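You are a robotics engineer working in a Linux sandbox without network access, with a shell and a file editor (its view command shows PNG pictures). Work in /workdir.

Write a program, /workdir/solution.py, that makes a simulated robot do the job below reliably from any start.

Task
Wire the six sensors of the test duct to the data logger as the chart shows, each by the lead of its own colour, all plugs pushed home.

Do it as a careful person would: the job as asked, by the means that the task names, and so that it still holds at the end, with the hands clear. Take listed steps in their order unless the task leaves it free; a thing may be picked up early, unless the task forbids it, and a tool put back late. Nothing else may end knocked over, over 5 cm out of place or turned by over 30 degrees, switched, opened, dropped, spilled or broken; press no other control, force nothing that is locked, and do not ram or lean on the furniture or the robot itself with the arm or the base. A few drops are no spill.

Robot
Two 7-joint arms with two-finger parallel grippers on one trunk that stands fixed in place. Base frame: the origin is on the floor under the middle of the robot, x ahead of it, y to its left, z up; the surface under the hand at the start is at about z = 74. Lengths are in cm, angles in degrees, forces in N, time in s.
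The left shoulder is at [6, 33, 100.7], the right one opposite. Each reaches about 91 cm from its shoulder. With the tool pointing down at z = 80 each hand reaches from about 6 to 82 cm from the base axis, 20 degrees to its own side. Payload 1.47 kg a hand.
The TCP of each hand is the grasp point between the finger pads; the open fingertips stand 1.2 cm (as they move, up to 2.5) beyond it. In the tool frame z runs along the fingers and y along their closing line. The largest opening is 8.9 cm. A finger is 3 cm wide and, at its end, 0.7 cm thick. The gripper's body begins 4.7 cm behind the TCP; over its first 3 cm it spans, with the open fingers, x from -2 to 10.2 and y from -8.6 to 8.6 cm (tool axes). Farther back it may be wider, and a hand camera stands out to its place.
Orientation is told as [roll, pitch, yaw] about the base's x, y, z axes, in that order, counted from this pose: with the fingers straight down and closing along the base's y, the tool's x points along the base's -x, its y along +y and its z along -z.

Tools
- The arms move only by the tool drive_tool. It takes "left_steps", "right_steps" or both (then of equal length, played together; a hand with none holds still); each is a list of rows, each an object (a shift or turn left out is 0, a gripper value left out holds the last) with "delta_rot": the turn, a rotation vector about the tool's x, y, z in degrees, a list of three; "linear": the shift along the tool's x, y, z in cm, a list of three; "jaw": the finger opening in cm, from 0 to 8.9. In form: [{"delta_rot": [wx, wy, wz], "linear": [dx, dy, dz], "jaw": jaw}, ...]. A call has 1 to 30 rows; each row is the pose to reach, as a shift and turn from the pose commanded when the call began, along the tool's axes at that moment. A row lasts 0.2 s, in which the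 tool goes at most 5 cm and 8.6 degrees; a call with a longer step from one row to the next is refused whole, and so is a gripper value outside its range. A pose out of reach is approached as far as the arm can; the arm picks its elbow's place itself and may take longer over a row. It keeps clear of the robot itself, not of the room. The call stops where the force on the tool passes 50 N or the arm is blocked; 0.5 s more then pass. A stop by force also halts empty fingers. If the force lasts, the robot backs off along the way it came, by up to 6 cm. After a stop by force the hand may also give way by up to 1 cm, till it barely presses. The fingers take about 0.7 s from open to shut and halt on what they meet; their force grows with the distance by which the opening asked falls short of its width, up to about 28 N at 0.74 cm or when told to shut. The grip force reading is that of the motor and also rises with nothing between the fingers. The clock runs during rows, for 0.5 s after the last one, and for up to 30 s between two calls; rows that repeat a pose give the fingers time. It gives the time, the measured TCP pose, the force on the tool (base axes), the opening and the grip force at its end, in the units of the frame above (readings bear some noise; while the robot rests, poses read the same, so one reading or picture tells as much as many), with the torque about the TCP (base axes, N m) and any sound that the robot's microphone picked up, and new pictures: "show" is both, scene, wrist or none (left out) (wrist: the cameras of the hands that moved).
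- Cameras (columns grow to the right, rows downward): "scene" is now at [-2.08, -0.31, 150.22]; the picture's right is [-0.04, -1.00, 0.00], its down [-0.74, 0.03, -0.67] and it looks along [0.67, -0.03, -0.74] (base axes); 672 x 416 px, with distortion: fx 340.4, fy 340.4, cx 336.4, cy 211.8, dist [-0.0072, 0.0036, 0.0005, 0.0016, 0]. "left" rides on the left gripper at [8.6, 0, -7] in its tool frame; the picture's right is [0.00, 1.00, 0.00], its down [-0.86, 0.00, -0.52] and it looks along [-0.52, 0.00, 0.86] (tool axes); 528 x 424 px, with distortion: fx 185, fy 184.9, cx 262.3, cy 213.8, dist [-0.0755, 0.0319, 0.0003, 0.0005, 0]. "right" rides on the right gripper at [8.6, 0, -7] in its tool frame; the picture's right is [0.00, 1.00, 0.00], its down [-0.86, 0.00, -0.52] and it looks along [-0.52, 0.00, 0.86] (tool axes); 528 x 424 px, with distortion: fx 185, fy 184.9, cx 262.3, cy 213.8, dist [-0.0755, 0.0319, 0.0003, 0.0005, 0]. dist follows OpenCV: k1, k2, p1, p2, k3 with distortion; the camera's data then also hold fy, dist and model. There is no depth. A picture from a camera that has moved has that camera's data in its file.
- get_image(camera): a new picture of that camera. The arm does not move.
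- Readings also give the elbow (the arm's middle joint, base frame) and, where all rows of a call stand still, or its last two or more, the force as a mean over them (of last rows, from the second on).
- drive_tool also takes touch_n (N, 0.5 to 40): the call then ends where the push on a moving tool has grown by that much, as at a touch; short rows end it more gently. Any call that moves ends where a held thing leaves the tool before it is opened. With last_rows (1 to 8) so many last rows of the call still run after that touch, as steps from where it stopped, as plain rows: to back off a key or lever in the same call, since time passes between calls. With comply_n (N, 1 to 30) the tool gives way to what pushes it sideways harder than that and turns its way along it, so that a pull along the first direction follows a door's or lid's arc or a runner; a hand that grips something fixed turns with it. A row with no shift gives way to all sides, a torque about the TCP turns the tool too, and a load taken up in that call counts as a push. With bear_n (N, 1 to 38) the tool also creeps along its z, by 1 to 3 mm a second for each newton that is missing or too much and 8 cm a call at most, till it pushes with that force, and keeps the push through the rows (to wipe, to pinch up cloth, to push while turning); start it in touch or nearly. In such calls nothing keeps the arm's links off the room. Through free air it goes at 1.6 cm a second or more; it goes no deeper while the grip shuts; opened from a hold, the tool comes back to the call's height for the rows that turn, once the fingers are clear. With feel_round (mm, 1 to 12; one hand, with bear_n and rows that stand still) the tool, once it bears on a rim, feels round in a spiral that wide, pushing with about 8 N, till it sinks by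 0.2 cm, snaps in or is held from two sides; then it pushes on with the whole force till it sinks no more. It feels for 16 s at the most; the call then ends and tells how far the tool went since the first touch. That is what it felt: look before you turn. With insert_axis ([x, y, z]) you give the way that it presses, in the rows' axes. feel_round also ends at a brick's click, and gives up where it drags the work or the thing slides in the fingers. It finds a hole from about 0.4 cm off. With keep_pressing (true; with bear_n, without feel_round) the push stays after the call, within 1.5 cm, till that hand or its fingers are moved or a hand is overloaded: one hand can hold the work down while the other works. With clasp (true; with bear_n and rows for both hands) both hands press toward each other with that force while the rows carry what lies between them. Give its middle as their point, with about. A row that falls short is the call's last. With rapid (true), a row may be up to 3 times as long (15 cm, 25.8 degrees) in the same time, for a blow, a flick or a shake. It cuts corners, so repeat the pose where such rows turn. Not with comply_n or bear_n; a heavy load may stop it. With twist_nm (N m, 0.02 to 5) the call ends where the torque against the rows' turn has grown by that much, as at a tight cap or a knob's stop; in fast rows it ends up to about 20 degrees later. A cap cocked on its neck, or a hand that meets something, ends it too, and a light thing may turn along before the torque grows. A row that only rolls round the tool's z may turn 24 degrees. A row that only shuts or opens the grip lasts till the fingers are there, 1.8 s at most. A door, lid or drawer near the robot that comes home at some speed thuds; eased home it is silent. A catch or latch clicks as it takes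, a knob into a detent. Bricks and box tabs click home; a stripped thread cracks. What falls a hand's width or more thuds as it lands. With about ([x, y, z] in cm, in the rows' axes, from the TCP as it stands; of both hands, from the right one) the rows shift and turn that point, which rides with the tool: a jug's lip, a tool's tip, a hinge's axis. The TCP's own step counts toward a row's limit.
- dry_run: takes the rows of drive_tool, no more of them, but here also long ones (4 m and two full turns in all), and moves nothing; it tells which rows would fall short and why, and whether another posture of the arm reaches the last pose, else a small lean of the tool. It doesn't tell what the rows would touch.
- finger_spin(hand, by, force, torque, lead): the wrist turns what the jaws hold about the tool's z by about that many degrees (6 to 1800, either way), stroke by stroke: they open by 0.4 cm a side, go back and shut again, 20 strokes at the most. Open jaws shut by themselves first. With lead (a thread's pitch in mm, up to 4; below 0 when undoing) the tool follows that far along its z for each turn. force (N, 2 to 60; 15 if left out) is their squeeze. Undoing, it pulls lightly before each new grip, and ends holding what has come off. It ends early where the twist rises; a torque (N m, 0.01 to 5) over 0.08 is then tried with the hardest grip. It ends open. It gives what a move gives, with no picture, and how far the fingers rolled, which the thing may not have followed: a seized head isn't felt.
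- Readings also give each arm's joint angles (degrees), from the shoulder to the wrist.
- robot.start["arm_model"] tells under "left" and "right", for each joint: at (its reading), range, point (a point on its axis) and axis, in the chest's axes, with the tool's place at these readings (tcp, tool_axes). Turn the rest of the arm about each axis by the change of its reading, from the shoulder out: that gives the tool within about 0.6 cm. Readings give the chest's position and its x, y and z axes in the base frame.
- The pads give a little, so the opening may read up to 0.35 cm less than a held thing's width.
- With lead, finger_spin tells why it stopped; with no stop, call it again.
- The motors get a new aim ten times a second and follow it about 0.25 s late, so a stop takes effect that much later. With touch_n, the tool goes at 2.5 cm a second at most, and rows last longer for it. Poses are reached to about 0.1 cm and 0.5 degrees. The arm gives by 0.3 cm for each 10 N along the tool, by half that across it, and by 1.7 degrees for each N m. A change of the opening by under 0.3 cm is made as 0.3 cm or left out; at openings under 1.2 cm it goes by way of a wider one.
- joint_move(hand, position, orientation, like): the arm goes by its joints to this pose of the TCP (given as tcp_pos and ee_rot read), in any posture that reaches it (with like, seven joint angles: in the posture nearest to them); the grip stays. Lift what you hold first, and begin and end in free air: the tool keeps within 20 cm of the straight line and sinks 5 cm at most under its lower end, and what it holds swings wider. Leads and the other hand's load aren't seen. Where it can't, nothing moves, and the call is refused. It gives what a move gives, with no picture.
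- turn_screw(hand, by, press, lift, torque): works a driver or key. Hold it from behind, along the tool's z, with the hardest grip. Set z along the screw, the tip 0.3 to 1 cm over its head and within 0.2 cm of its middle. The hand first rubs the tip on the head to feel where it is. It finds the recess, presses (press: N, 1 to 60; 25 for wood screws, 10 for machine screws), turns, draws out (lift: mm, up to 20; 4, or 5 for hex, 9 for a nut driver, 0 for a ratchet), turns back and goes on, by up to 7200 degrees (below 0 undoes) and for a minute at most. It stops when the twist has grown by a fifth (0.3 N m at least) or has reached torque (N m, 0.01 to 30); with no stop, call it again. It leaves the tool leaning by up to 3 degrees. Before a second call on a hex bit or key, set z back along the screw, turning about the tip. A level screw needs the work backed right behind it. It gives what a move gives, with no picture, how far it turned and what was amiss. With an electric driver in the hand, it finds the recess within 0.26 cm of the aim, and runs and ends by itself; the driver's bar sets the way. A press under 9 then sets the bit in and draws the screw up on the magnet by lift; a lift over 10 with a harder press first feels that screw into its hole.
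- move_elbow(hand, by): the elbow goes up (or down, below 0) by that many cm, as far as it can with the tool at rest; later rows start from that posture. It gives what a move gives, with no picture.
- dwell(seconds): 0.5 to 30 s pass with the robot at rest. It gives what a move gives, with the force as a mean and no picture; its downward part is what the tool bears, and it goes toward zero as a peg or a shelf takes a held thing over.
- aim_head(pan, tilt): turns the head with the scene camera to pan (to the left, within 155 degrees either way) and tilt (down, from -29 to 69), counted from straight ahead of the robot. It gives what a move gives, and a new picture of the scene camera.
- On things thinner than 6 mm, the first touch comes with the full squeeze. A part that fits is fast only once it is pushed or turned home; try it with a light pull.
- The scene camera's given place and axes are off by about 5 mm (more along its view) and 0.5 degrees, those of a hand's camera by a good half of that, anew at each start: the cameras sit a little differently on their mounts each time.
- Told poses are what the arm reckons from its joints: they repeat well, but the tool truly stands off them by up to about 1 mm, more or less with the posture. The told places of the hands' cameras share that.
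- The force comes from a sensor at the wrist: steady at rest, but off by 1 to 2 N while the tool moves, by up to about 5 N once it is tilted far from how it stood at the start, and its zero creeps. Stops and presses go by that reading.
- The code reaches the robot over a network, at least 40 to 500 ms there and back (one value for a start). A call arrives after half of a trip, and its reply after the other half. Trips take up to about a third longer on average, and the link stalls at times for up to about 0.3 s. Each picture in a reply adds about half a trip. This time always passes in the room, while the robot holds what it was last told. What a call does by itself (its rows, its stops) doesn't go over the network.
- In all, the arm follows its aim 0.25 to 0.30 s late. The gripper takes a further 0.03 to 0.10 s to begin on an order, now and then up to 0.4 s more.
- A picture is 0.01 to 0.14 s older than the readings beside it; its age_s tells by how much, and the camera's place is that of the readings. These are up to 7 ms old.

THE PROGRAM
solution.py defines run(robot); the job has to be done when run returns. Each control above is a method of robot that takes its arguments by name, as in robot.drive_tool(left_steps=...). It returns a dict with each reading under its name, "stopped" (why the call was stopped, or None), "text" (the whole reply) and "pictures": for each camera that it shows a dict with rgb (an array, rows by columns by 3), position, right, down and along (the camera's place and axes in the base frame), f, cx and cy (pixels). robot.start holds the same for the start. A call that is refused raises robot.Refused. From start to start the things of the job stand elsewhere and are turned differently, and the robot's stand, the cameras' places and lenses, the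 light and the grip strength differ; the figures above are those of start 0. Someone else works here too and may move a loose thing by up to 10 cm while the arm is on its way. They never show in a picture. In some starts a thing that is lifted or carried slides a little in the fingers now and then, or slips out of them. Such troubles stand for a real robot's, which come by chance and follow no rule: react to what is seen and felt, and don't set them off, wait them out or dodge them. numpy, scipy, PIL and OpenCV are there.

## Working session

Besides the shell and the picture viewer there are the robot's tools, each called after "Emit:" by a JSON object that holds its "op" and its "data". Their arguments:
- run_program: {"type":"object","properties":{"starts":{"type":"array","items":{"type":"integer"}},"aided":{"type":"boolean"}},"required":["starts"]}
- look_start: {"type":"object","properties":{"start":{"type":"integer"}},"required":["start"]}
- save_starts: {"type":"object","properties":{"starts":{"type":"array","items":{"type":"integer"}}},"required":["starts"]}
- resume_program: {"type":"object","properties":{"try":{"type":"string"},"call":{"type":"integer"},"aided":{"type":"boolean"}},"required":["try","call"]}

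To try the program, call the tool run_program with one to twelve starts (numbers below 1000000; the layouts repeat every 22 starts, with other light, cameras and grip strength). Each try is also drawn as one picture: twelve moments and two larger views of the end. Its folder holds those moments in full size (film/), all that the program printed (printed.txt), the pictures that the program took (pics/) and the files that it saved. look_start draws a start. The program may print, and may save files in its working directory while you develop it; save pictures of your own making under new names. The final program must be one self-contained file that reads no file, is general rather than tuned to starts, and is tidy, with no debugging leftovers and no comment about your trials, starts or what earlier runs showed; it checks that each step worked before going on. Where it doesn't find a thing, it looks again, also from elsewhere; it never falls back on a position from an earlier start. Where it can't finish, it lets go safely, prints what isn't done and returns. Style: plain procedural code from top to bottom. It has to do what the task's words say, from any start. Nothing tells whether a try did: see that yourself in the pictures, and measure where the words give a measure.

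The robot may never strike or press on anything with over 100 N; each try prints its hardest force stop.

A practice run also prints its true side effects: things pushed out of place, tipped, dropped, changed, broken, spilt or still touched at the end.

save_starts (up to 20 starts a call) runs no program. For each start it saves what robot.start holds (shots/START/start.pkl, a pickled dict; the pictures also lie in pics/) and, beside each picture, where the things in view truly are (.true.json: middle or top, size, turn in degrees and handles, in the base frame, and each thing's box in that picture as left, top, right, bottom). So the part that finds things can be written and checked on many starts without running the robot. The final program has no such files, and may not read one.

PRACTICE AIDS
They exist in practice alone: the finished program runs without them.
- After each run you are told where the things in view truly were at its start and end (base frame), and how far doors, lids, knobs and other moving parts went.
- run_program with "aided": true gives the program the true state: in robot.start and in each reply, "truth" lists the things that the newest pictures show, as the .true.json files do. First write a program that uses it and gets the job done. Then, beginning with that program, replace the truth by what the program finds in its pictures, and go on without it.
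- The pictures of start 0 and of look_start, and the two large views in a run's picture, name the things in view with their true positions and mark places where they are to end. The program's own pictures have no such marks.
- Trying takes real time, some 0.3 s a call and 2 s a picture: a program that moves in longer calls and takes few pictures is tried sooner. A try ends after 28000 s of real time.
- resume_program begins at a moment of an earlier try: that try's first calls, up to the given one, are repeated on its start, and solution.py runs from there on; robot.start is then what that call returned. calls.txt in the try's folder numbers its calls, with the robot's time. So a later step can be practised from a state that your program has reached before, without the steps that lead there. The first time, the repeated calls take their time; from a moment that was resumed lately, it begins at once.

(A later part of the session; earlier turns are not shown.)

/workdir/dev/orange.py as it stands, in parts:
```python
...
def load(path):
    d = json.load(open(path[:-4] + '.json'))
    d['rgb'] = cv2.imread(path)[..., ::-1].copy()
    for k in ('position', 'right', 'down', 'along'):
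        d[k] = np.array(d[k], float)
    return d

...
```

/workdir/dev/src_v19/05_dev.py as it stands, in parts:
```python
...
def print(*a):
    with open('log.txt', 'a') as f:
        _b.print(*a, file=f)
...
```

View /tmp/o.png

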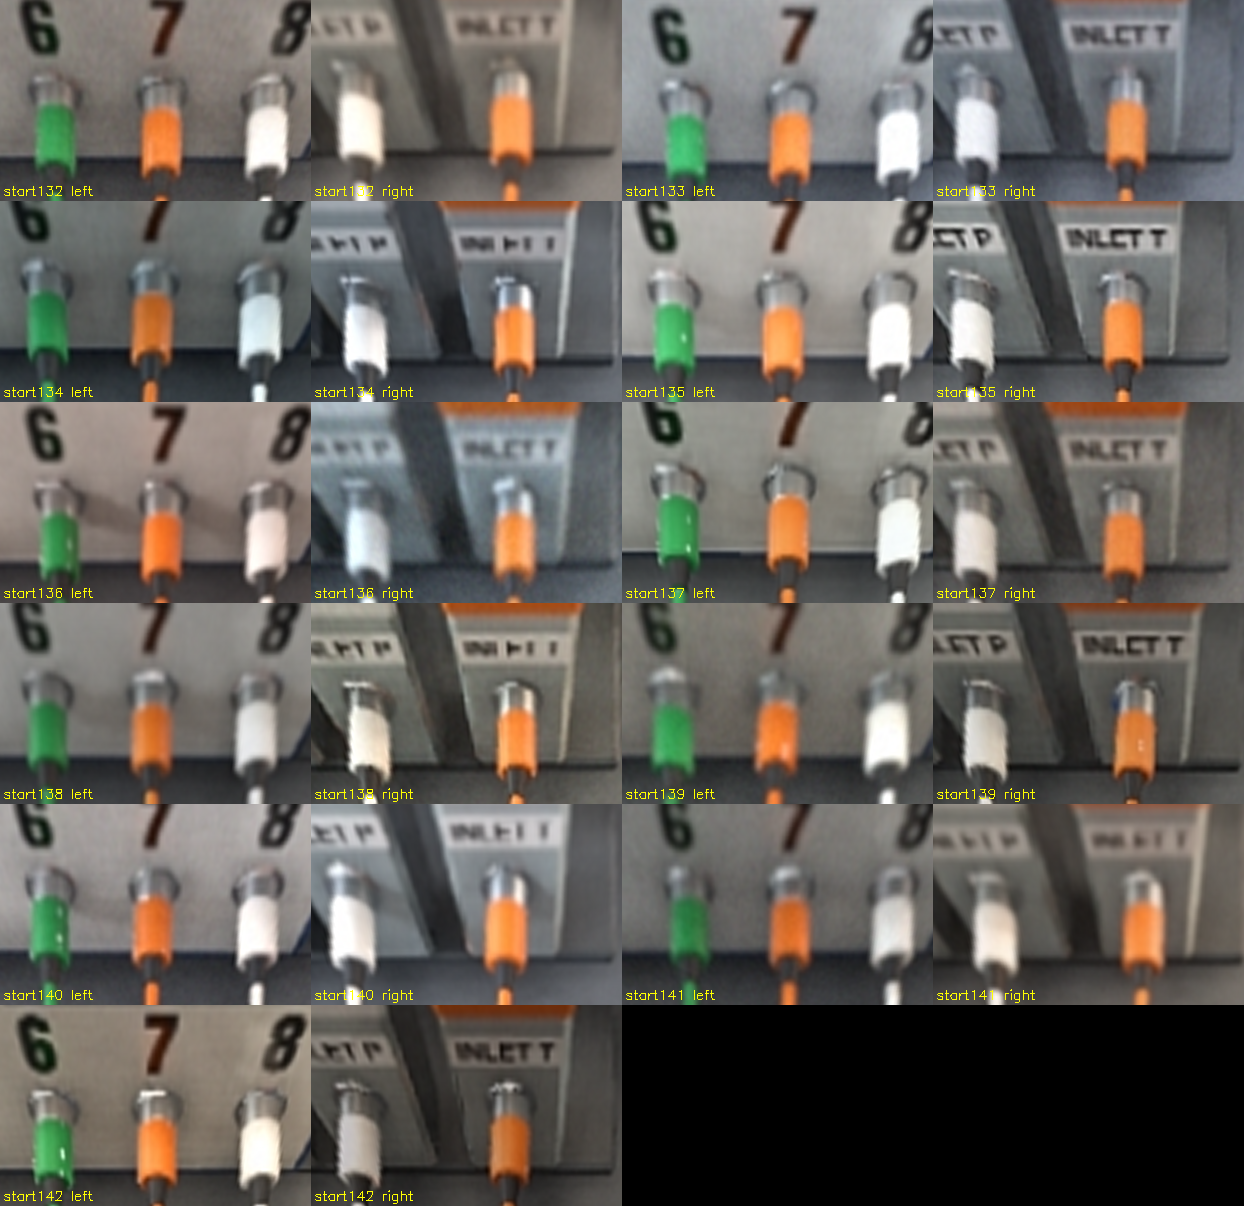

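Emit:
{"op": "run_program", "data": {"starts": [143,144,145,146,147,148,149,150,151,152,153]}}

```text
start 143: the program ran to its end; ended at 658 s after 332 calls; force stops 0; side effects: none; picture: runs/033_start143/film.png
truly, at the start (base frame, cm): red lead middle [50.9, -29.2, 74.3]; red plug middle [51.8, 6.6, 74.7], turned 177.0 degrees; red plug middle [51.2, -65.0, 74.7], turned 0.0 degrees; yellow lead middle [60.2, -18.6, 74.4]; yellow plug middle [56.9, 17.6, 74.7], turned 3.0 degrees; yellow plug middle [60.6, -54.8, 74.7], turned 174.0 degrees; green lead middle [34.9, -24.5, 74.3]; green plug middle [34.4, 12.9, 74.7], turned -179.0 degrees; green plug middle [35.5, -61.8, 74.7], turned 1.0 degrees; blue lead middle [52.1, -14.6, 74.4]; blue plug middle [49.3, 19.8, 74.7], turned 169.0 degrees; blue plug middle [54.7, -49.5, 74.7], turned 5.0 degrees; white lead middle [42.0, -9.1, 74.3]; white plug middle [41.6, 27.5, 74.7], turned 1.0 degrees; white plug middle [42.4, -45.6, 74.7], turned -179.0 degrees; orange lead middle [60.3, -19.1, 74.3]
truly, at the end (base frame, cm): red lead middle [47.4, -10.1, 75.8]; red plug middle [64.5, 5.9, 79.0], turned 89.0 degrees; red plug middle [64.5, -24.0, 79.0], turned 98.0 degrees; yellow lead middle [59.0, -13.2, 76.0]; yellow plug middle [64.4, 14.3, 79.0], turned -89.0 degrees; yellow plug middle [64.4, -30.0, 79.0], turned 90.0 degrees; green lead middle [46.1, -22.0, 76.0]; green plug middle [64.5, -6.7, 79.0], turned 52.0 degrees; green plug middle [64.5, -36.0, 79.0], turned -90.0 degrees; blue lead middle [49.4, -20.2, 75.7]; blue plug middle [64.4, 1.7, 79.0], turned -27.0 degrees; blue plug middle [64.5, -42.0, 79.0], turned 93.0 degrees; white lead middle [47.1, -30.8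, 75.8]; white plug middle [64.5, -15.1, 79.0], turned -90.0 degrees; white plug middle [64.5, -48.0, 79.0], turned -165.0 degrees; orange lead middle [58.6, -25.8, 75.8]
All six leads are plugged home at both ends.

start 144: the program ran to its end; ended at 715 s after 371 calls; force stops 0; side effects: none; picture: runs/033_start144/film.png
truly, at the start (base frame, cm): red lead middle [52.0, 2.7, 74.3]; red plug middle [49.0, 37.9, 74.7], turned -178.0 degrees; red plug middle [55.3, -32.4, 74.7], turned 2.0 degrees; yellow lead middle [57.7, -12.7, 74.3]; yellow plug middle [55.8, 23.8, 74.7], turned -177.0 degrees; yellow plug middle [59.6, -49.3, 74.7], turned 3.0 degrees; green lead middle [44.3, -17.5, 74.5]; green plug middle [42.2, 17.6, 74.7], turned -154.0 degrees; green plug middle [40.6, -53.1, 74.7], turned 9.0 degrees; blue lead middle [52.0, -3.3, 74.5]; blue plug middle [47.8, 31.8, 74.7], turned -178.0 degrees; blue plug middle [54.5, -38.6, 74.7], turned 4.0 degrees; white lead middle [38.2, -2.4, 74.4]; white plug middle [39.6, 33.8, 74.7], turned -14.0 degrees; white plug middle [43.1, -38.4, 74.7], turned -158.0 degrees; orange lead middle [48.0, -11.6, 74.3]
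truly, at the end (base frame, cm): red lead middle [49.6, 4.1, 75.7]; red plug middle [59.5, 15.9, 79.0], turned -91.0 degrees; red plug middle [59.4, -14.1, 79.0], turned -91.0 degrees; yellow lead middle [54.4, -2.5, 75.8]; yellow plug middle [59.4, 24.4, 79.0], turned -93.0 degrees; yellow plug middle [59.5, -20.0, 79.0], turned -90.0 degrees; green lead middle [41.4, -13.0, 75.8]; green plug middle [59.4, 3.3, 79.0], turned 89.0 degrees; green plug middle [59.5, -26.0, 79.0], turned 91.0 degrees; blue lead middle [46.2, -12.0, 75.7]; blue plug middle [59.4, 11.7, 79.0], turned -92.0 degrees; blue plug middle [59.5, -32.0, 79.0], turned -92.0 degrees; white lead middle [43.0, -17.7, 76.2]; white plug middle [59.3, -5.1, 79.0], turned -90.0 degrees; white plug middle [59.4, -38.0, 79.0], turned -90.0 degrees; orange lead middle [43.9, -19.8, 75.6]
All six leads are plugged home at both ends.

start 145: the program ran to its end; ended at 603 s after 326 calls; force stops 0; side effects: none; picture: runs/033_start145/film.png
truly, at the start (base frame, cm): red lead middle [59.6, -20.7, 74.4]; red plug middle [65.9, 14.3, 74.7], turned 161.0 degrees; red plug middle [56.4, -56.2, 74.7], turned -1.0 degrees; yellow lead middle [61.1, -0.5, 74.3]; yellow plug middle [59.3, 35.7, 74.7], turned -177.0 degrees; yellow plug middle [63.4, -36.8, 74.7], turned -2.0 degrees; green lead middle [44.7, 2.1, 74.3]; green plug middle [45.5, 39.5, 74.7], turned 179.0 degrees; green plug middle [44.1, -35.3, 74.7], turned -1.0 degrees; blue lead middle [56.6, -11.3, 74.3]; blue plug middle [52.8, 24.2, 74.7], turned -172.0 degrees; blue plug middle [62.5, -46.5, 74.7], turned 9.0 degrees; white lead middle [52.0, -18.4, 74.3]; white plug middle [51.1, 18.1, 74.7], turned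 3.0 degrees; white plug middle [52.0, -55.0, 74.7], turned -180.0 degrees; orange lead middle [64.7, -9.7, 74.3]
truly, at the end (base frame, cm): red lead middle [54.5, -3.8, 75.8]; red plug middle [69.5, 15.9, 78.9], turned 85.0 degrees; red plug middle [69.5, -14.0, 79.0], turned 91.0 degrees; yellow lead middle [54.4, 2.1, 75.7]; yellow plug middle [69.5, 24.3, 79.0], turned -89.0 degrees; yellow plug middle [69.5, -20.0, 79.0], turned 92.0 degrees; green lead middle [51.2, -10.1, 75.8]; green plug middle [69.4, 3.3, 79.0], turned -90.0 degrees; green plug middle [69.5, -26.0, 79.0], turned 108.0 degrees; blue lead middle [54.1, -9.9, 75.8]; blue plug middle [69.4, 11.7, 79.0], turned -88.0 degrees; blue plug middle [69.5, -32.0, 79.0], turned -130.0 degrees; white lead middle [54.0, -16.0, 76.1]; white plug middle [69.5, -5.1, 79.0], turned -90.0 degrees; white plug middle [69.5, -38.0, 79.0], turned -91.0 degrees; orange lead middle [56.2, -19.4, 76.1]
All six leads are plugged home at both ends.

start 146: the program ran to its end; ended at 512 s after 288 calls; force stops 0; side effects: none; picture: runs/033_start146/film.png
truly, at the start (base frame, cm): red lead middle [52.7, -10.8, 74.4]; red plug middle [55.6, 24.6, 74.7], turned -173.0 degrees; red plug middle [48.5, -46.1, 74.7], turned 0.0 degrees; yellow lead middle [66.2, -23.1, 74.4]; yellow plug middle [62.3, 12.8, 74.7], turned 178.0 degrees; yellow plug middle [69.3, -59.2, 74.7], turned 5.0 degrees; green lead middle [43.1, -8.1, 74.3]; green plug middle [42.2, 29.3, 74.7], turned -178.0 degrees; green plug middle [44.0, -45.5, 74.7], turned 1.0 degrees; blue lead middle [51.4, -15.9, 74.3]; blue plug middle [49.8, 18.4, 74.7], turned -19.0 degrees; blue plug middle [53.4, -51.1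, 74.7], turned -177.0 degrees; white lead middle [49.0, -22.5, 74.3]; white plug middle [53.1, 12.0, 74.7], turned -25.0 degrees; white plug middle [49.8, -58.4, 74.7], turned 174.0 degrees; orange lead middle [62.9, -20.2, 74.3]
truly, at the end (base frame, cm): red lead middle [53.4, -12.0, 75.8]; red plug middle [69.4, 5.9, 79.0], turned 87.0 degrees; red plug middle [69.4, -24.0, 78.9], turned 98.0 degrees; yellow lead middle [54.3, -9.3, 75.6]; yellow plug middle [69.5, 14.3, 79.0], turned 88.0 degrees; yellow plug middle [69.5, -30.0, 79.0], turned -91.0 degrees; green lead middle [51.2, -20.4, 75.9]; green plug middle [69.4, -6.7, 79.0], turned -90.0 degrees; green plug middle [69.5, -36.0, 79.0], turned 111.0 degrees; blue lead middle [54.1, -19.6, 75.8]; blue plug middle [69.5, 1.7, 79.0], turned -86.0 degrees; blue plug middle [69.3, -42.0, 79.0], turned -94.0 degrees; white lead middle [54.1, -27.0, 75.7]; white plug middle [69.5, -15.1, 79.0], turned -90.0 degrees; white plug middle [69.4, -48.0, 78.9], turned -96.0 degrees; orange lead middle [61.1, -27.4, 75.9]
All six leads are plugged home at both ends.

start 147: the program ran to its end; ended at 568 s after 301 calls; force stops 0; side effects: none; picture: runs/033_start147/film.png
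truly, at the start (base frame, cm): red lead middle [53.1, -4.5, 74.3]; red plug middle [54.8, 31.2, 74.7], turned 177.0 degrees; red plug middle [51.3, -40.2, 74.7], turned -2.0 degrees; yellow lead middle [49.3, -1.8, 74.3]; yellow plug middle [50.7, 34.2, 74.7], turned -172.0 degrees; yellow plug middle [47.3, -37.1, 74.7], turned -167.0 degrees; green lead middle [42.3, -6.8, 74.3]; green plug middle [41.3, 30.6, 74.7], turned -178.0 degrees; green plug middle [43.3, -44.1, 74.7], turned 1.0 degrees; blue lead middle [53.7, -13.5, 74.3]; blue plug middle [56.3, 22.2, 74.7], turned -9.0 degrees; blue plug middle [52.2, -49.2, 74.7], turned 178.0 degrees; white lead middle [47.8, -22.1, 74.4]; white plug middle [45.3, 13.9, 74.7], turned 176.0 degrees; white plug middle [51.8, -58.4, 74.7], turned 5.0 degrees; orange lead middle [64.2, -16.2, 74.3]
truly, at the end (base frame, cm): red lead middle [53.2, -6.4, 75.8]; red plug middle [69.4, 10.9, 78.9], turned -80.0 degrees; red plug middle [69.4, -19.0, 78.9], turned -94.0 degrees; yellow lead middle [53.8, -3.9, 75.9]; yellow plug middle [69.4, 19.3, 79.0], turned -90.0 degrees; yellow plug middle [69.5, -25.0, 79.0], turned -92.0 degrees; green lead middle [51.2, -15.3, 75.9]; green plug middle [69.3, -1.7, 79.0], turned 91.0 degrees; green plug middle [69.5, -31.0, 79.0], turned 91.0 degrees; blue lead middle [54.9, -14.1, 75.6]; blue plug middle [69.5, 6.7, 79.0], turned -90.0 degrees; blue plug middle [69.5, -37.0, 79.0], turned 125.0 degrees; white lead middle [54.7, -22.6, 75.9]; white plug middle [69.4, -10.1, 78.9], turned 17.0 degrees; white plug middle [69.3, -43.0, 79.0], turned 92.0 degrees; orange lead middle [58.3, -23.1, 75.6]
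All six leads are plugged home at both ends.

start 148: the program ran to its end; ended at 720 s after 400 calls; force stops 0; side effects: none; picture: runs/033_start148/film.png
truly, at the start (base frame, cm): red lead middle [56.4, -17.6, 74.6]; red plug middle [61.1, 17.4, 74.7], turned 3.0 degrees; red plug middle [52.7, -52.6, 74.7], turned 179.0 degrees; yellow lead middle [58.2, -3.2, 74.3]; yellow plug middle [56.6, 32.3, 74.7], turned 170.0 degrees; yellow plug middle [60.4, -39.0, 74.7], turned 2.0 degrees; green lead middle [40.6, -16.4, 74.3]; green plug middle [38.1, 20.9, 74.7], turned 4.0 degrees; green plug middle [43.0, -53.7, 74.7], turned -176.0 degrees; blue lead middle [53.7, -11.8, 74.4]; blue plug middle [49.4, 23.5, 74.7], turned 2.0 degrees; blue plug middle [60.1, -47.0, 74.7], turned -175.0 degrees; white lead middle [45.4, -1.7, 74.4]; white plug middle [49.5, 34.6, 74.7], turned -7.0 degrees; white plug middle [39.2, -37.7, 74.7], turned 169.0 degrees; orange lead middle [55.4, -10.8, 74.5]
truly, at the end (base frame, cm): red lead middle [52.5, -6.7, 76.2]; red plug middle [64.5, 15.9, 79.0], turned -85.0 degrees; red plug middle [64.5, -14.0, 79.0], turned -89.0 degrees; yellow lead middle [50.0, 3.0, 75.5]; yellow plug middle [64.5, 24.3, 79.0], turned 87.0 degrees; yellow plug middle [64.3, -20.0, 78.9], turned 96.0 degrees; green lead middle [46.0, -11.4, 75.9]; green plug middle [64.4, 3.3, 79.0], turned -91.0 degrees; green plug middle [64.4, -26.0, 79.0], turned -90.0 degrees; blue lead middle [50.7, -10.4, 75.8]; blue plug middle [64.4, 11.7, 79.0], turned -89.0 degrees; blue plug middle [64.4, -31.9, 79.0], turned -98.0 degrees; white lead middle [47.2, -19.9, 75.8]; white plug middle [64.4, -5.1, 79.0], turned -90.0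 degrees; white plug middle [64.3, -38.0, 78.9], turned -96.0 degrees; orange lead middle [51.3, -19.6, 75.9]
All six leads are plugged home at both ends.

start 149: the program ran to its end; ended at 576 s after 346 calls; force stops 0; side effects: none; picture: runs/033_start149/film.png
truly, at the start (base frame, cm): red lead middle [48.6, -26.8, 74.3]; red plug middle [55.8, 7.8, 74.7], turned 175.0 degrees; red plug middle [43.1, -62.0, 74.7], turned -11.0 degrees; yellow lead middle [51.8, -2.2, 74.4]; yellow plug middle [53.3, 33.0, 74.7], turned 4.0 degrees; yellow plug middle [49.7, -36.1, 74.7], turned 146.0 degrees; green lead middle [31.4, -11.9, 74.3]; green plug middle [31.1, 25.4, 74.7], turned -179.0 degrees; green plug middle [31.7, -49.3, 74.7], turned 0.0 degrees; blue lead middle [39.9, -3.3, 74.4]; blue plug middle [32.3, 31.3, 74.7], turned 9.0 degrees; blue plug middle [42.3, -38.3, 74.7], turned 173.0 degrees; white lead middle [40.2, -18.5, 74.3]; white plug middle [38.4, 17.4, 74.7], turned -158.0 degrees; white plug middle [38.6, -54.8, 74.7], turned 0.0 degrees; orange lead middle [53.8, -2.7, 74.5]
truly, at the end (base frame, cm): red lead middle [45.3, -10.7, 75.9]; red plug middle [59.5, 10.9, 79.0], turned 89.0 degrees; red plug middle [59.5, -19.0, 79.0], turned 91.0 degrees; yellow lead middle [44.7, -3.5, 75.9]; yellow plug middle [59.4, 19.3, 79.0], turned -89.0 degrees; yellow plug middle [59.5, -25.0, 79.0], turned -90.0 degrees; green lead middle [41.2, -15.1, 75.9]; green plug middle [59.4, -1.7, 79.0], turned -88.0 degrees; green plug middle [59.4, -31.0, 79.0], turned 113.0 degrees; blue lead middle [44.0, -15.6, 76.0]; blue plug middle [59.3, 6.7, 79.0], turned -90.0 degrees; blue plug middle [59.3, -37.0, 79.0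], turned -93.0 degrees; white lead middle [42.3, -25.3, 75.8]; white plug middle [59.5, -10.1, 79.0], turned -88.0 degrees; white plug middle [59.5, -43.0, 79.0], turned 91.0 degrees; orange lead middle [45.0, -24.6, 75.8]
All six leads are plugged home at both ends.

start 150: the program ran to its end; ended at 458 s after 299 calls; force stops 0; side effects: none; picture: runs/033_start150/film.png
truly, at the start (base frame, cm): red lead middle [44.3, -12.2, 74.4]; red plug middle [45.6, 23.2, 74.7], turned 0.0 degrees; red plug middle [44.0, -47.7, 74.7], turned -180.0 degrees; yellow lead middle [58.5, -21.1, 74.4]; yellow plug middle [47.7, 13.0, 74.7], turned 38.0 degrees; yellow plug middle [63.1, -57.3, 74.7], turned -173.0 degrees; green lead middle [34.7, -5.2, 74.3]; green plug middle [34.5, 32.2, 74.7], turned -179.0 degrees; green plug middle [35.0, -42.5, 74.7], turned 0.0 degrees; blue lead middle [45.0, -4.0, 74.4]; blue plug middle [42.0, 31.1, 74.7], turned 177.0 degrees; blue plug middle [47.8, -39.0, 74.7], turned 8.0 degrees; white lead middle [38.1, -12.5, 74.3]; white plug middle [37.8, 24.0, 74.7], turned 1.0 degrees; white plug middle [38.5, -49.1, 74.7], turned -179.0 degrees; orange lead middle [53.5, -1.1, 74.3]
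truly, at the end (base frame, cm): red lead middle [48.5, -6.7, 75.9]; red plug middle [64.5, 10.9, 79.0], turned -88.0 degrees; red plug middle [64.4, -19.0, 79.0], turned -91.0 degrees; yellow lead middle [49.8, -5.6, 75.9]; yellow plug middle [64.4, 19.3, 79.0], turned -86.0 degrees; yellow plug middle [64.4, -25.0, 79.0], turned -91.0 degrees; green lead middle [46.2, -14.8, 75.9]; green plug middle [64.4, -1.7, 79.0], turned -91.0 degrees; green plug middle [64.5, -31.0, 79.0], turned -90.0 degrees; blue lead middle [49.4, -13.3, 75.9]; blue plug middle [64.5, 6.7, 79.0], turned 89.0 degrees; blue plug middle [64.4, -37.0, 79.0], turned 92.0 degrees; white lead middle [46.9, -25.9, 76.0]; white plug middle [64.4, -10.1, 79.0], turned 87.0 degrees; white plug middle [64.4, -43.0, 79.0], turned 91.0 degrees; orange lead middle [50.3, -23.0, 76.1]
All six leads are plugged home at both ends.

start 151: the program ran to its end; ended at 474 s after 266 calls; force stops 0; side effects: none; picture: runs/033_start151/film.png
truly, at the start (base frame, cm): red lead middle [41.7, 10.5, 74.4]; red plug middle [36.8, 45.7, 74.7], turned -171.0 degrees; red plug middle [45.7, -24.7, 74.7], turned 1.0 degrees; yellow lead middle [57.4, 6.8, 74.3]; yellow plug middle [56.9, 43.3, 74.7], turned -179.0 degrees; yellow plug middle [58.0, -29.8, 74.7], turned 1.0 degrees; green lead middle [43.2, -9.6, 74.3]; green plug middle [31.1, 25.3, 74.5], turned 22.0 degrees; green plug middle [49.0, -46.4, 74.7], turned -173.0 degrees; blue lead middle [60.0, -0.1, 74.3]; blue plug middle [59.7, 35.7, 74.7], turned 0.0 degrees; blue plug middle [60.3, -35.9, 74.7], turned -6.0 degrees; white lead middle [44.3, -3.5, 74.4]; white plug middle [42.1, 32.3, 74.7], turned 17.0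 degrees; white plug middle [42.5, -39.8, 74.7], turned -179.0 degrees; orange lead middle [53.1, 13.7, 74.3]
truly, at the end (base frame, cm): red lead middle [47.0, 10.2, 75.9]; red plug middle [64.5, 25.9, 79.0], turned 89.0 degrees; red plug middle [64.5, -4.0, 79.0], turned -89.0 degrees; yellow lead middle [51.0, 8.7, 75.6]; yellow plug middle [64.5, 34.3, 79.0], turned -90.0 degrees; yellow plug middle [64.4, -10.0, 79.0], turned 84.0 degrees; green lead middle [46.2, -1.8, 75.9]; green plug middle [64.4, 13.3, 79.0], turned -88.0 degrees; green plug middle [64.3, -16.0, 79.0], turned -90.0 degrees; blue lead middle [50.3, 1.6, 75.7]; blue plug middle [64.5, 21.7, 79.0], turned -86.0 degrees; blue plug middle [64.5, -22.0, 79.0], turned 91.0 degrees; white lead middle [47.5, -8.7, 75.8]; white plug middle [64.5, 4.9, 79.0], turned -89.0 degrees; white plug middle [64.5, -28.0, 79.0], turned -92.0 degrees; orange lead middle [48.8, -9.9, 75.7]
All six leads are plugged home at both ends.

start 152: the program ran to its end; ended at 1091 s after 517 calls; force stops 0; side effects: none; picture: runs/033_start152/film.png
truly, at the start (base frame, cm): red lead middle [57.5, -20.6, 74.3]; red plug middle [55.6, 15.1, 74.7], turned -177.0 degrees; red plug middle [59.5, -56.3, 74.7], turned 3.0 degrees; yellow lead middle [66.7, -2.1, 74.4]; yellow plug middle [63.0, 34.1, 74.7], turned 5.0 degrees; yellow plug middle [68.8, -38.4, 74.7], turned -176.0 degrees; green lead middle [45.5, -0.2, 74.4]; green plug middle [48.9, 37.0, 74.7], turned -179.0 degrees; green plug middle [43.1, -37.5, 74.7], turned -4.0 degrees; blue lead middle [52.2, -11.7, 74.3]; blue plug middle [51.3, 24.1, 74.7], turned 0.0 degrees; blue plug middle [52.9, -47.4, 74.7], turned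 -1.0 degrees; white lead middle [47.4, 0.8, 74.3]; white plug middle [43.3, 36.0, 74.7], turned -12.0 degrees; white plug middle [51.2, -35.1, 74.7], turned -176.0 degrees; orange lead middle [65.2, -10.1, 74.3]
truly, at the end (base frame, cm): red lead middle [60.6, -6.0, 76.0]; red plug middle [69.5, 15.9, 79.0], turned 91.0 degrees; red plug middle [69.5, -14.0, 79.0], turned 82.0 degrees; yellow lead middle [62.3, -2.0, 75.1]; yellow plug middle [69.4, 24.3, 78.9], turned -85.0 degrees; yellow plug middle [59.7, -36.4, 74.7], turned 165.0 degrees; green lead middle [51.5, -13.8, 75.9]; green plug middle [69.4, 3.3, 78.9], turned 85.0 degrees; green plug middle [69.4, -25.9, 79.0], turned 85.0 degrees; blue lead middle [54.2, -10.6, 75.5]; blue plug middle [69.5, 11.7, 79.0], turned -88.0 degrees; blue plug middle [69.4, -32.0, 78.9], turned -99.0 degrees; white lead middle [53.6, -19.0, 75.8]; white plug middle [69.4, -5.1, 79.0], turned -90.0 degrees; white plug middle [69.4, -38.0, 78.9], turned -99.0 degrees; orange lead middle [62.9, -16.6, 75.8]
Not done: the yellow lead is not plugged home at its sensor.

start 153: the program ran to its end; ended at 499 s after 278 calls; force stops 0; side effects: none; picture: runs/033_start153/film.png
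truly, at the start (base frame, cm): red lead middle [49.8, -0.9, 74.4]; red plug middle [50.6, 34.6, 74.7], turned -2.0 degrees; red plug middle [50.0, -36.4, 74.7], turned -173.0 degrees; yellow lead middle [66.5, -5.6, 74.5]; yellow plug middle [58.8, 29.8, 74.7], turned 23.0 degrees; yellow plug middle [69.1, -42.1, 74.7], turned -176.0 degrees; green lead middle [51.1, 9.3, 74.4]; green plug middle [56.6, 46.2, 74.7], turned 176.0 degrees; green plug middle [47.7, -27.2, 74.7], turned 9.0 degrees; blue lead middle [54.1, 0.0, 74.4]; blue plug middle [53.8, 35.7, 74.7], turned -170.0 degrees; blue plug middle [54.7, -35.8, 74.7], turned 3.0 degrees; white lead middle [49.3, -9.7, 74.4]; white plug middle [45.0, 26.5, 74.7], turned -174.0 degrees; white plug middle [54.9, -45.8, 74.7], turned 6.0 degrees; orange lead middle [63.3, 0.1, 74.3]
truly, at the end (base frame, cm): red lead middle [52.1, 9.9, 75.8]; red plug middle [69.5, 25.9, 79.0], turned -88.0 degrees; red plug middle [69.5, -4.0, 79.0], turned -91.0 degrees; yellow lead middle [54.8, 10.4, 75.8]; yellow plug middle [69.4, 34.3, 79.0], turned -89.0 degrees; yellow plug middle [69.4, -10.0, 78.9], turned -89.0 degrees; green lead middle [52.3, 2.0, 75.8]; green plug middle [69.4, 13.3, 79.0], turned 88.0 degrees; green plug middle [69.4, -16.0, 79.0], turned 88.0 degrees; blue lead middle [54.7, -0.9, 75.8]; blue plug middle [69.5, 21.7, 79.0], turned 89.0 degrees; blue plug middle [69.5, -22.0, 79.0], turned 90.0 degrees; white lead middle [53.5, -6.9, 76.0]; white plug middle [69.5, 4.9, 79.0], turned 91.0 degrees; white plug middle [69.4, -28.0, 79.0], turned 92.0 degrees; orange lead middle [59.3, -7.1, 76.2]
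All six leads are plugged home at both ends.
```

```bash
cd /workdir; python3 dev/orange.py /tmp/o.png runs/033_start*; ls runs/033_start152 runs/033_start152/pics | head -40; wc -l runs/033_start152/calls.txt; head -30 runs/033_start152/calls.txt
```

```text
runs/033_start143 scene pictures 15 low pictures 28
runs/033_start144 scene pictures 14 low pictures 32
runs/033_start145 scene pictures 15 low pictures 31
runs/033_start146 scene pictures 14 low pictures 23
runs/033_start147 scene pictures 15 low pictures 25
runs/033_start148 scene pictures 15 low pictures 36
runs/033_start149 scene pictures 15 low pictures 28
runs/033_start150 scene pictures 15 low pictures 26
runs/033_start151 scene pictures 15 low pictures 24
runs/033_start152 scene pictures 25 low pictures 45
runs/033_start153 scene pictures 14 low pictures 25
runs/033_start152:
calls.txt
film
film.png
pics
printed.txt
solution.py

runs/033_start152/pics:
000_left.json
000_left.png
000_right.json
000_right.png
000_scene.json
000_scene.png
006_scene.json
006_scene.png
007_left.json
007_left.png
007_right.json
007_right.png
008_left.json
008_left.png
008_right.json
008_right.png
010_left.json
010_left.png
010_right.json
010_right.png
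011_left.json
011_left.png
011_right.json
011_right.png
016_right.json
016_right.png
019_scene.json
019_scene.png
022_left.json
022_left.png
034_left.json
517 runs/033_start152/calls.txt
1 3.8 s drive_tool
2 8.1 s joint_move
3 14.0 s joint_move
4 14.4 s get_image
5 18.9 s drive_tool
6 21.8 s drive_tool
7 24.8 s drive_tool
8 27.2 s drive_tool
9 30.2 s drive_tool
10 33.7 s drive_tool
11 36.5 s drive_tool
12 39.9 s drive_tool
13 40.4 s get_image
14 41.7 s dry_run
15 42.1 s dry_run
16 45.2 s drive_tool
17 47.7 s drive_tool
18 48.9 s drive_tool
19 50.0 s drive_tool
20 53.0 s drive_tool
21 55.0 s drive_tool
22 61.2 s drive_tool
23 62.9 s drive_tool
24 64.7 s drive_tool
25 66.5 s drive_tool
26 68.9 s drive_tool
27 70.5 s drive_tool
28 73.2 s drive_tool
29 74.4 s drive_tool
30 76.0 s drive_tool
```

View /tmp/o.png

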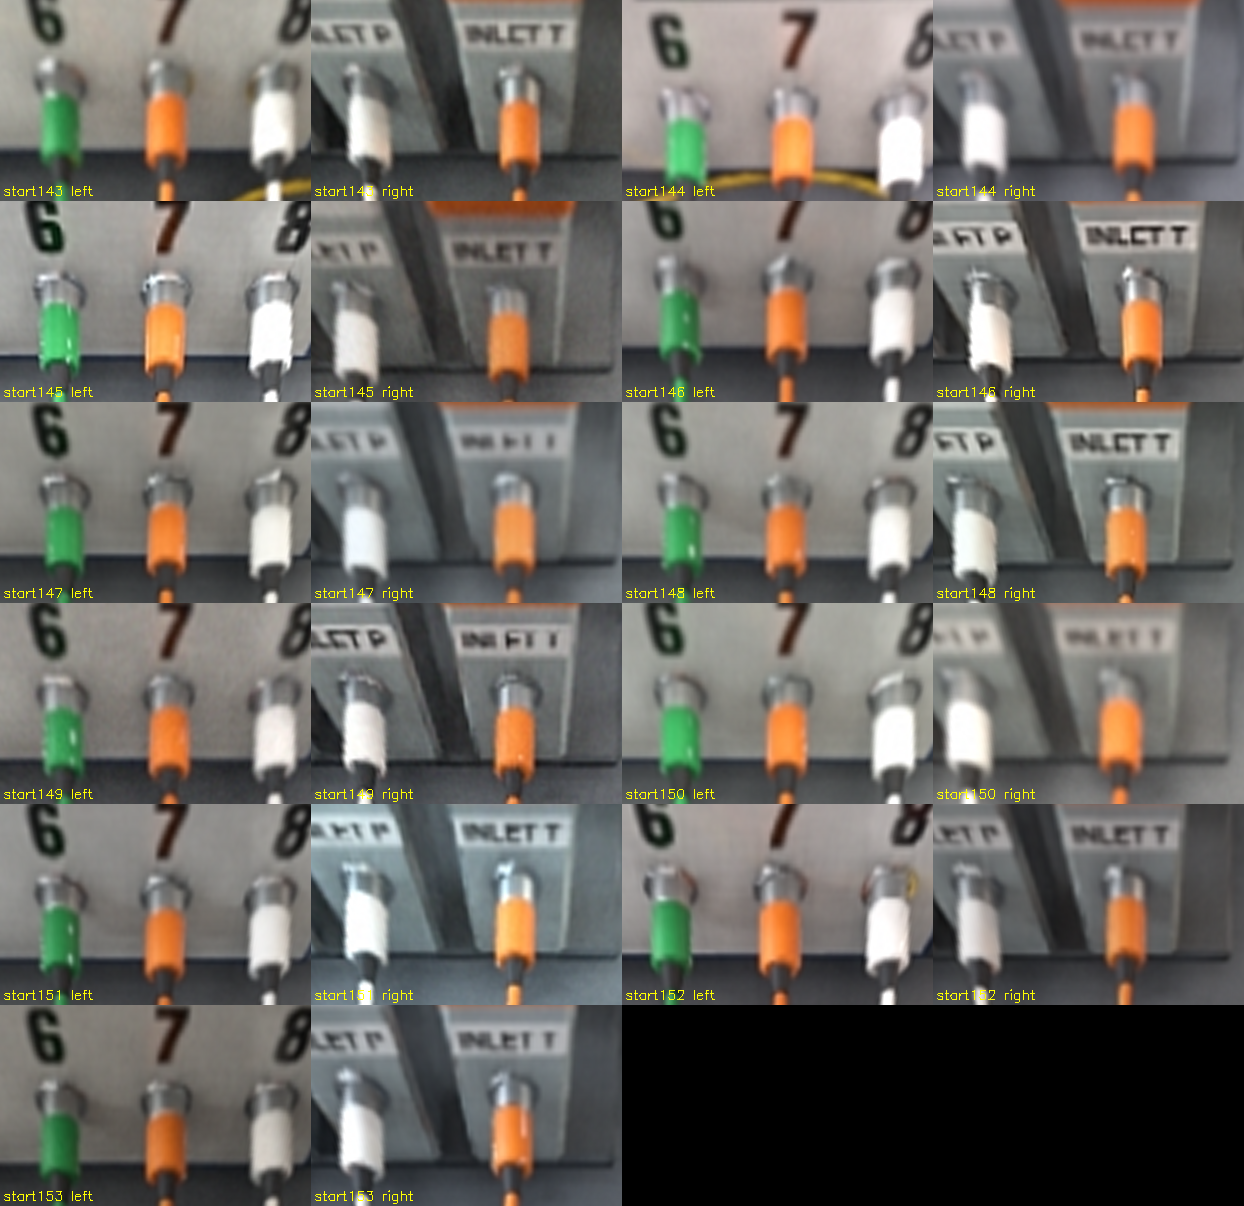

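View /workdir/runs/033_start152/film.png

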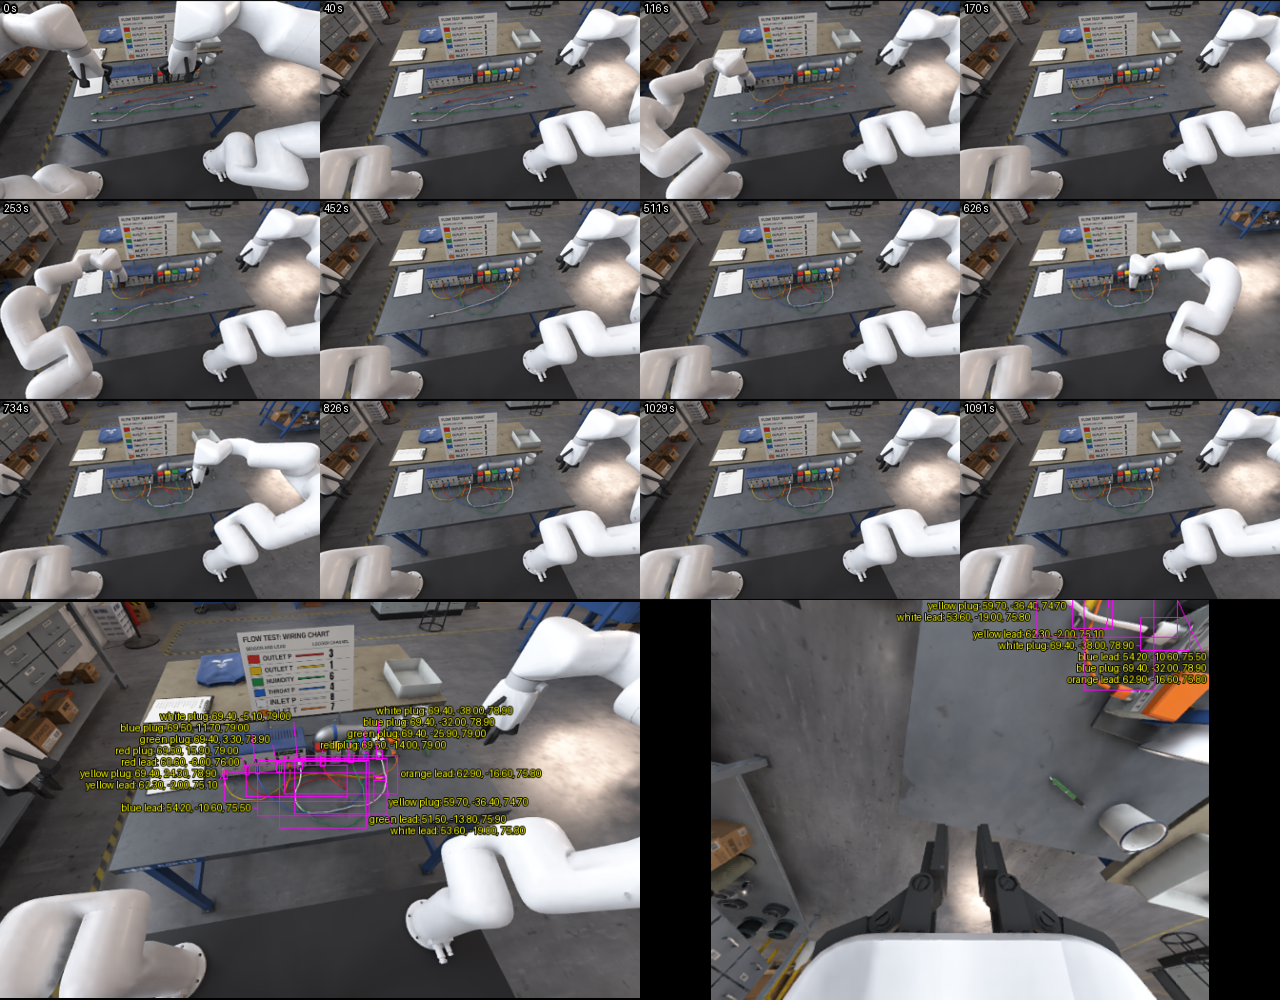

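```bash
cd /workdir; python3 - <<'E'
import glob,json,os
calls={int(l.split()[0]):l.split()[1] for l in open('runs/033_start152/calls.txt')}
for f in sorted(glob.glob('runs/033_start152/pics/*.json')):
    d=json.load(open(f)); n=os.path.basename(f)[:-5]
    if 'scene' in n: print(n, '-----')
    else: print(n, [round(v,1) for v in d['position']], end=' | ')
E
cat dev/mont.py
```

```text
000_left [33.1, 19.9, 116.2] | 000_right [27.1, -15.9, 118.5] | 000_scene -----
006_scene -----
007_left [49.5, 7.5, 93.6] | 007_right [48.7, -24.6, 93.6] | 008_left [57.2, 1.8, 93.4] | 008_right [57.0, -19.0, 93.4] | 010_left [56.4, 3.7, 91.0] | 010_right [56.0, -20.8, 90.9] | 011_left [56.0, 10.5, 90.5] | 011_right [55.3, -27.7, 90.5] | 016_right [61.5, -20.2, 105.2] | 019_scene -----
022_left [65.2, 18.5, 97.1] | 034_left [66.4, 17.5, 97.1] | 036_left [59.2, 17.9, 88.3] | 042_left [56.9, -0.8, 87.4] | 053_scene -----
056_left [62.2, 25.1, 97.1] | 057_left [63.5, 23.7, 88.2] | 065_left [56.8, 24.4, 87.3] | 077_scene -----
080_right [57.8, -47.5, 97.2] | 081_right [58.8, -45.6, 88.3] | 088_right [57.0, -13.9, 87.1] | 101_scene -----
104_right [60.3, -37.8, 97.1] | 105_right [61.5, -36.2, 88.3] | 111_right [56.7, -43.9, 87.2] | 122_scene -----
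125_left [53.3, 13.2, 97.3] | 126_left [54.8, 12.1, 88.3] | 138_left [54.6, 12.8, 97.2] | 139_left [57.4, 10.0, 88.4] | 146_left [57.0, 16.0, 87.4] | 158_scene -----
161_left [49.6, 15.0, 97.3] | 162_left [50.8, 13.5, 88.3] | 169_left [57.0, 11.8, 87.3] | 180_scene -----
183_right [51.6, -37.9, 97.2] | 184_right [52.5, -36.2, 88.3] | 190_right [56.9, -31.9, 87.2] | 200_scene -----
203_right [42.3, -27.9, 97.2] | 204_right [43.6, -26.6, 88.2] | 209_right [56.9, -26.0, 87.3] | 220_scene -----
223_left [46.7, 27.8, 97.1] | 224_left [47.8, 26.0, 88.3] | 230_left [57.0, 3.4, 87.3] | 241_scene -----
244_right [49.0, -25.8, 97.2] | 245_right [50.0, -24.6, 88.3] | 251_right [56.9, -38.0, 87.2] | 262_scene -----
266_left [44.6, 16.0, 97.2] | 267_left [45.8, 14.4, 88.3] | 273_left [57.0, -3.2, 87.1] | 285_scene -----
288_right [65.7, -29.8, 97.2] | 290_scene -----
292_right [65.3, -29.9, 97.2] | 294_scene -----
296_right [66.2, -29.7, 97.1] | 298_scene -----
300_right [65.2, -29.9, 97.2] | 302_scene -----
304_right [66.6, -29.6, 97.2] | 306_scene -----
308_right [64.9, -30.2, 97.3] | 316_right [67.3, -29.2, 97.1] | 325_right [60.8, -29.9, 97.2] | 326_right [70.7, -26.8, 97.2] | 327_right [50.6, -29.1, 97.3] | 328_right [58.3, -27.4, 88.3] | 338_right [60.6, -28.0, 97.3] | 339_right [68.9, -27.9, 97.2] | 340_right [48.8, -28.4, 97.2] | 341_right [58.9, -27.3, 88.3] | 355_right [58.9, -28.2, 97.2] | 356_right [71.3, -28.6, 97.2] | 357_right [51.8, -24.2, 97.1] | 358_right [61.6, -25.6, 88.4] | 360_right [61.6, -26.3, 97.2] | 361_right [54.5, -26.4, 97.2] | 362_right [71.2, -28.2, 97.2] | 363_right [51.4, -24.6, 97.2] | 364_right [61.5, -25.6, 88.3] | 369_scene -----
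371_right [61.2, -26.9, 97.0] | 372_right [54.0, -26.9, 97.2] | 373_right [71.2, -28.0, 97.2] | 374_right [51.3, -24.8, 97.1] | 375_right [61.2, -25.6, 88.3] | 377_right [61.1, -26.4, 97.2] | 378_right [54.3, -26.4, 97.3] | 379_right [71.1, -28.0, 97.2] | 380_right [51.2, -24.7, 97.1] | 381_right [61.4, -25.6, 88.3] | 383_right [61.2, -26.3, 97.2] | 384_right [54.1, -26.3, 97.1] | 385_right [71.1, -27.9, 97.3] | 386_right [51.3, -24.9, 97.2] | 388_right [61.4, -25.6, 88.3] | 390_right [61.3, -26.3, 97.2] | 391_right [54.1, -26.4, 97.2] | 392_right [71.1, -28.4, 97.2] | 393_right [51.6, -24.4, 97.2] | 394_right [61.5, -25.7, 88.3] | 396_right [61.3, -26.3, 97.2] | 397_right [54.4, -26.4, 97.2] | 398_right [71.2, -28.1, 97.3] | 399_right [51.3, -24.7, 97.2] | 400_right [61.4, -25.6, 88.3] | 402_right [61.3, -26.3, 97.2] | 403_right [54.3, -26.4, 97.2] | 404_right [71.0, -28.1, 97.3] | 405_right [51.3, -24.7, 97.2] | 407_right [61.3, -25.6, 88.4] | 410_scene -----
412_right [61.1, -26.9, 97.1] | 413_right [54.4, -26.8, 97.2] | 414_right [71.2, -28.2, 97.2] | 415_right [51.4, -24.6, 97.2] | 416_right [61.4, -25.5, 88.4] | 418_right [61.4, -26.2, 97.1] | 419_right [54.3, -26.4, 97.2] | 420_right [71.0, -27.9, 97.2] | 421_right [51.4, -24.6, 97.2] | 422_right [61.3, -25.6, 88.4] | 424_right [61.1, -26.2, 97.3] | 425_right [54.1, -26.4, 97.2] | 426_right [71.0, -28.1, 97.4] | 427_right [51.4, -24.7, 97.2] | 428_right [61.4, -25.6, 88.3] | 431_right [61.3, -26.2, 97.2] | 432_right [54.2, -26.4, 97.2] | 433_right [71.1, -28.1, 97.2] | 434_right [51.3, -24.7, 97.3] | 435_right [61.4, -25.6, 88.3] | 437_right [61.3, -26.3, 97.2] | 438_right [54.0, -26.4, 97.2] | 439_right [71.1, -28.2, 97.2] | 440_right [51.3, -24.7, 97.1] | 441_right [61.3, -25.5, 88.3] | 443_right [61.2, -26.3, 97.2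] | 444_right [54.1, -26.4, 97.2] | 445_right [71.1, -28.1, 97.1] | 446_right [51.3, -24.7, 97.2] | 447_right [61.3, -25.6, 88.4] | 452_scene -----
454_right [61.2, -26.9, 97.1] | 455_right [54.1, -26.9, 97.1] | 456_right [71.1, -28.1, 97.3] | 457_right [51.4, -24.7, 97.2] | 458_right [61.5, -25.6, 88.3] | 460_right [61.3, -26.4, 97.2] | 461_right [54.3, -26.4, 97.2] | 462_right [71.1, -28.0, 97.2] | 463_right [51.2, -24.7, 97.2] | 464_right [61.4, -25.6, 88.4] | 466_right [61.2, -26.3, 97.2] | 467_right [54.2, -26.3, 97.1] | 468_right [71.0, -27.9, 97.2] | 469_right [51.3, -24.7, 97.2] | 470_right [61.4, -25.6, 88.3] | 472_right [61.2, -26.2, 97.1] | 473_right [54.2, -26.4, 97.2] | 474_right [71.0, -28.0, 97.3] | 476_right [51.4, -24.6, 97.2] | 477_right [61.3, -25.6, 88.3] | 479_right [61.2, -26.3, 97.2] | 480_right [54.2, -26.3, 97.2] | 481_right [71.1, -27.9, 97.2] | 482_right [51.3, -24.7, 97.2] | 483_right [61.4, -25.6, 88.3] | 485_right [61.3, -26.3, 97.2] | 486_right [54.1, -26.4, 97.3] | 487_right [71.1, -28.1, 97.2] | 488_right [51.3, -24.7, 97.2] | 489_right [61.4, -25.6, 88.3] | 492_scene -----
493_left [51.4, 34.9, 102.6] | 494_left [51.4, 15.0, 102.7] | 495_left [51.4, -4.9, 102.6] | 497_right [51.5, -57.0, 102.7] | 498_right [51.4, -39.0, 102.6] | 499_right [51.5, -21.1, 102.8] | 501_left [56.5, 25.3, 96.1] | 502_left [56.5, 17.1, 96.1] | 503_left [56.5, 12.8, 96.0] | 504_left [56.6, 4.3, 96.1] | 505_left [56.5, 0.2, 96.1] | 506_left [56.6, -4.1, 96.0] | 508_right [56.5, -15.0, 96.0] | 509_right [56.4, -21.0, 96.1] | 511_right [56.6, -26.0, 96.0] | 512_right [56.5, -26.9, 96.1] | 513_right [56.5, -33.0, 96.1] | 514_right [56.5, -39.0, 96.1] | 515_right [56.5, -44.9, 96.0] | 517_scene -----
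518_left [51.4, 34.9, 102.6] | 519_left [51.5, 15.0, 102.8] | 520_left [51.6, -5.0, 102.7] | 522_right [51.5, -57.0, 102.7] | 523_right [51.3, -39.1, 102.8] | 524_right [51.4, -21.1, 102.6] | 526_left [56.7, 25.4, 95.7] | 527_left [56.6, 17.0, 96.2] | 528_left [56.6, 12.8, 96.1] | 529_left [56.6, 4.4, 96.0] | 530_left [56.5, 0.1, 96.0] | 531_left [56.5, -4.0, 96.0] | 533_right [56.5, -15.1, 96.0] | 534_right [56.5, -20.9, 96.0] | 536_right [56.5, -26.0, 96.2] | 537_right [56.5, -26.9, 95.9] | 538_right [56.4, -33.0, 96.0] | 539_right [56.6, -39.0, 96.0] | 540_right [56.5, -45.0, 96.0] | 542_scene -----
543_left [51.7, 35.1, 102.7] | 544_left [51.5, 14.9, 102.8] | 545_left [51.5, -5.1, 102.8] | 547_right [51.6, -57.2, 102.7] | 548_right [51.4, -39.0, 102.7] | 549_right [51.5, -21.1, 102.7] | 551_left [56.6, 25.5, 96.1] | 552_left [56.5, 17.0, 96.0] | 553_left [56.5, 12.8, 96.0] | 554_left [56.5, 4.3, 96.0] | 555_left [56.7, 0.3, 96.1] | 556_left [56.6, -4.0, 96.1] | 558_right [56.6, -15.0, 96.0] | 559_right [56.4, -21.0, 96.0] | 560_right [56.5, -26.0, 96.1] | 561_right [56.5, -27.0, 96.2] | 562_right [56.4, -32.9, 96.0] | 564_right [56.5, -38.9, 96.0] | 565_right [56.6, -45.0, 96.1] | import cv2, numpy as np, sys
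def mont(files, out, cols=2, scale=1.0, labels=True):
    ims=[]
    for f in files:
        im=cv2.imread(f) if isinstance(f,str) else f
        if scale!=1: im=cv2.resize(im,None,fx=scale,fy=scale,interpolation=cv2.INTER_CUBIC if scale>1 else cv2.INTER_AREA)
        if labels and isinstance(f,str): cv2.putText(im,'/'.join(f.split('/')[-3:]),(4,14),cv2.FONT_HERSHEY_SIMPLEX,0.45,(0,255,255),1)
        ims.append(im)
    h=max(i.shape[0] for i in ims); w=max(i.shape[1] for i in ims)
    rows=(len(ims)+cols-1)//cols
    M=np.zeros((rows*h,cols*w,3),np.uint8)
    for k,i in enumerate(ims):
        M[(k//cols)*h:(k//cols)*h+i.shape[0],(k%cols)*w:(k%cols)*w+i.shape[1]]=i
    cv2.imwrite(out,M)
if __name__=='__main__':
    mont(sys.argv[4:],sys.argv[1],int(sys.argv[2]),float(sys.argv[3]))
```

```bash
cd /workdir; P=runs/033_start152/pics; python3 dev/mont.py /tmp/m.png 3 0.9 $P/016_right.png $P/288_right.png $P/308_right.png $P/316_right.png $P/325_right.png $P/328_right.png $P/341_right.png $P/361_right.png $P/364_right.png
```

```text
(no output)
```

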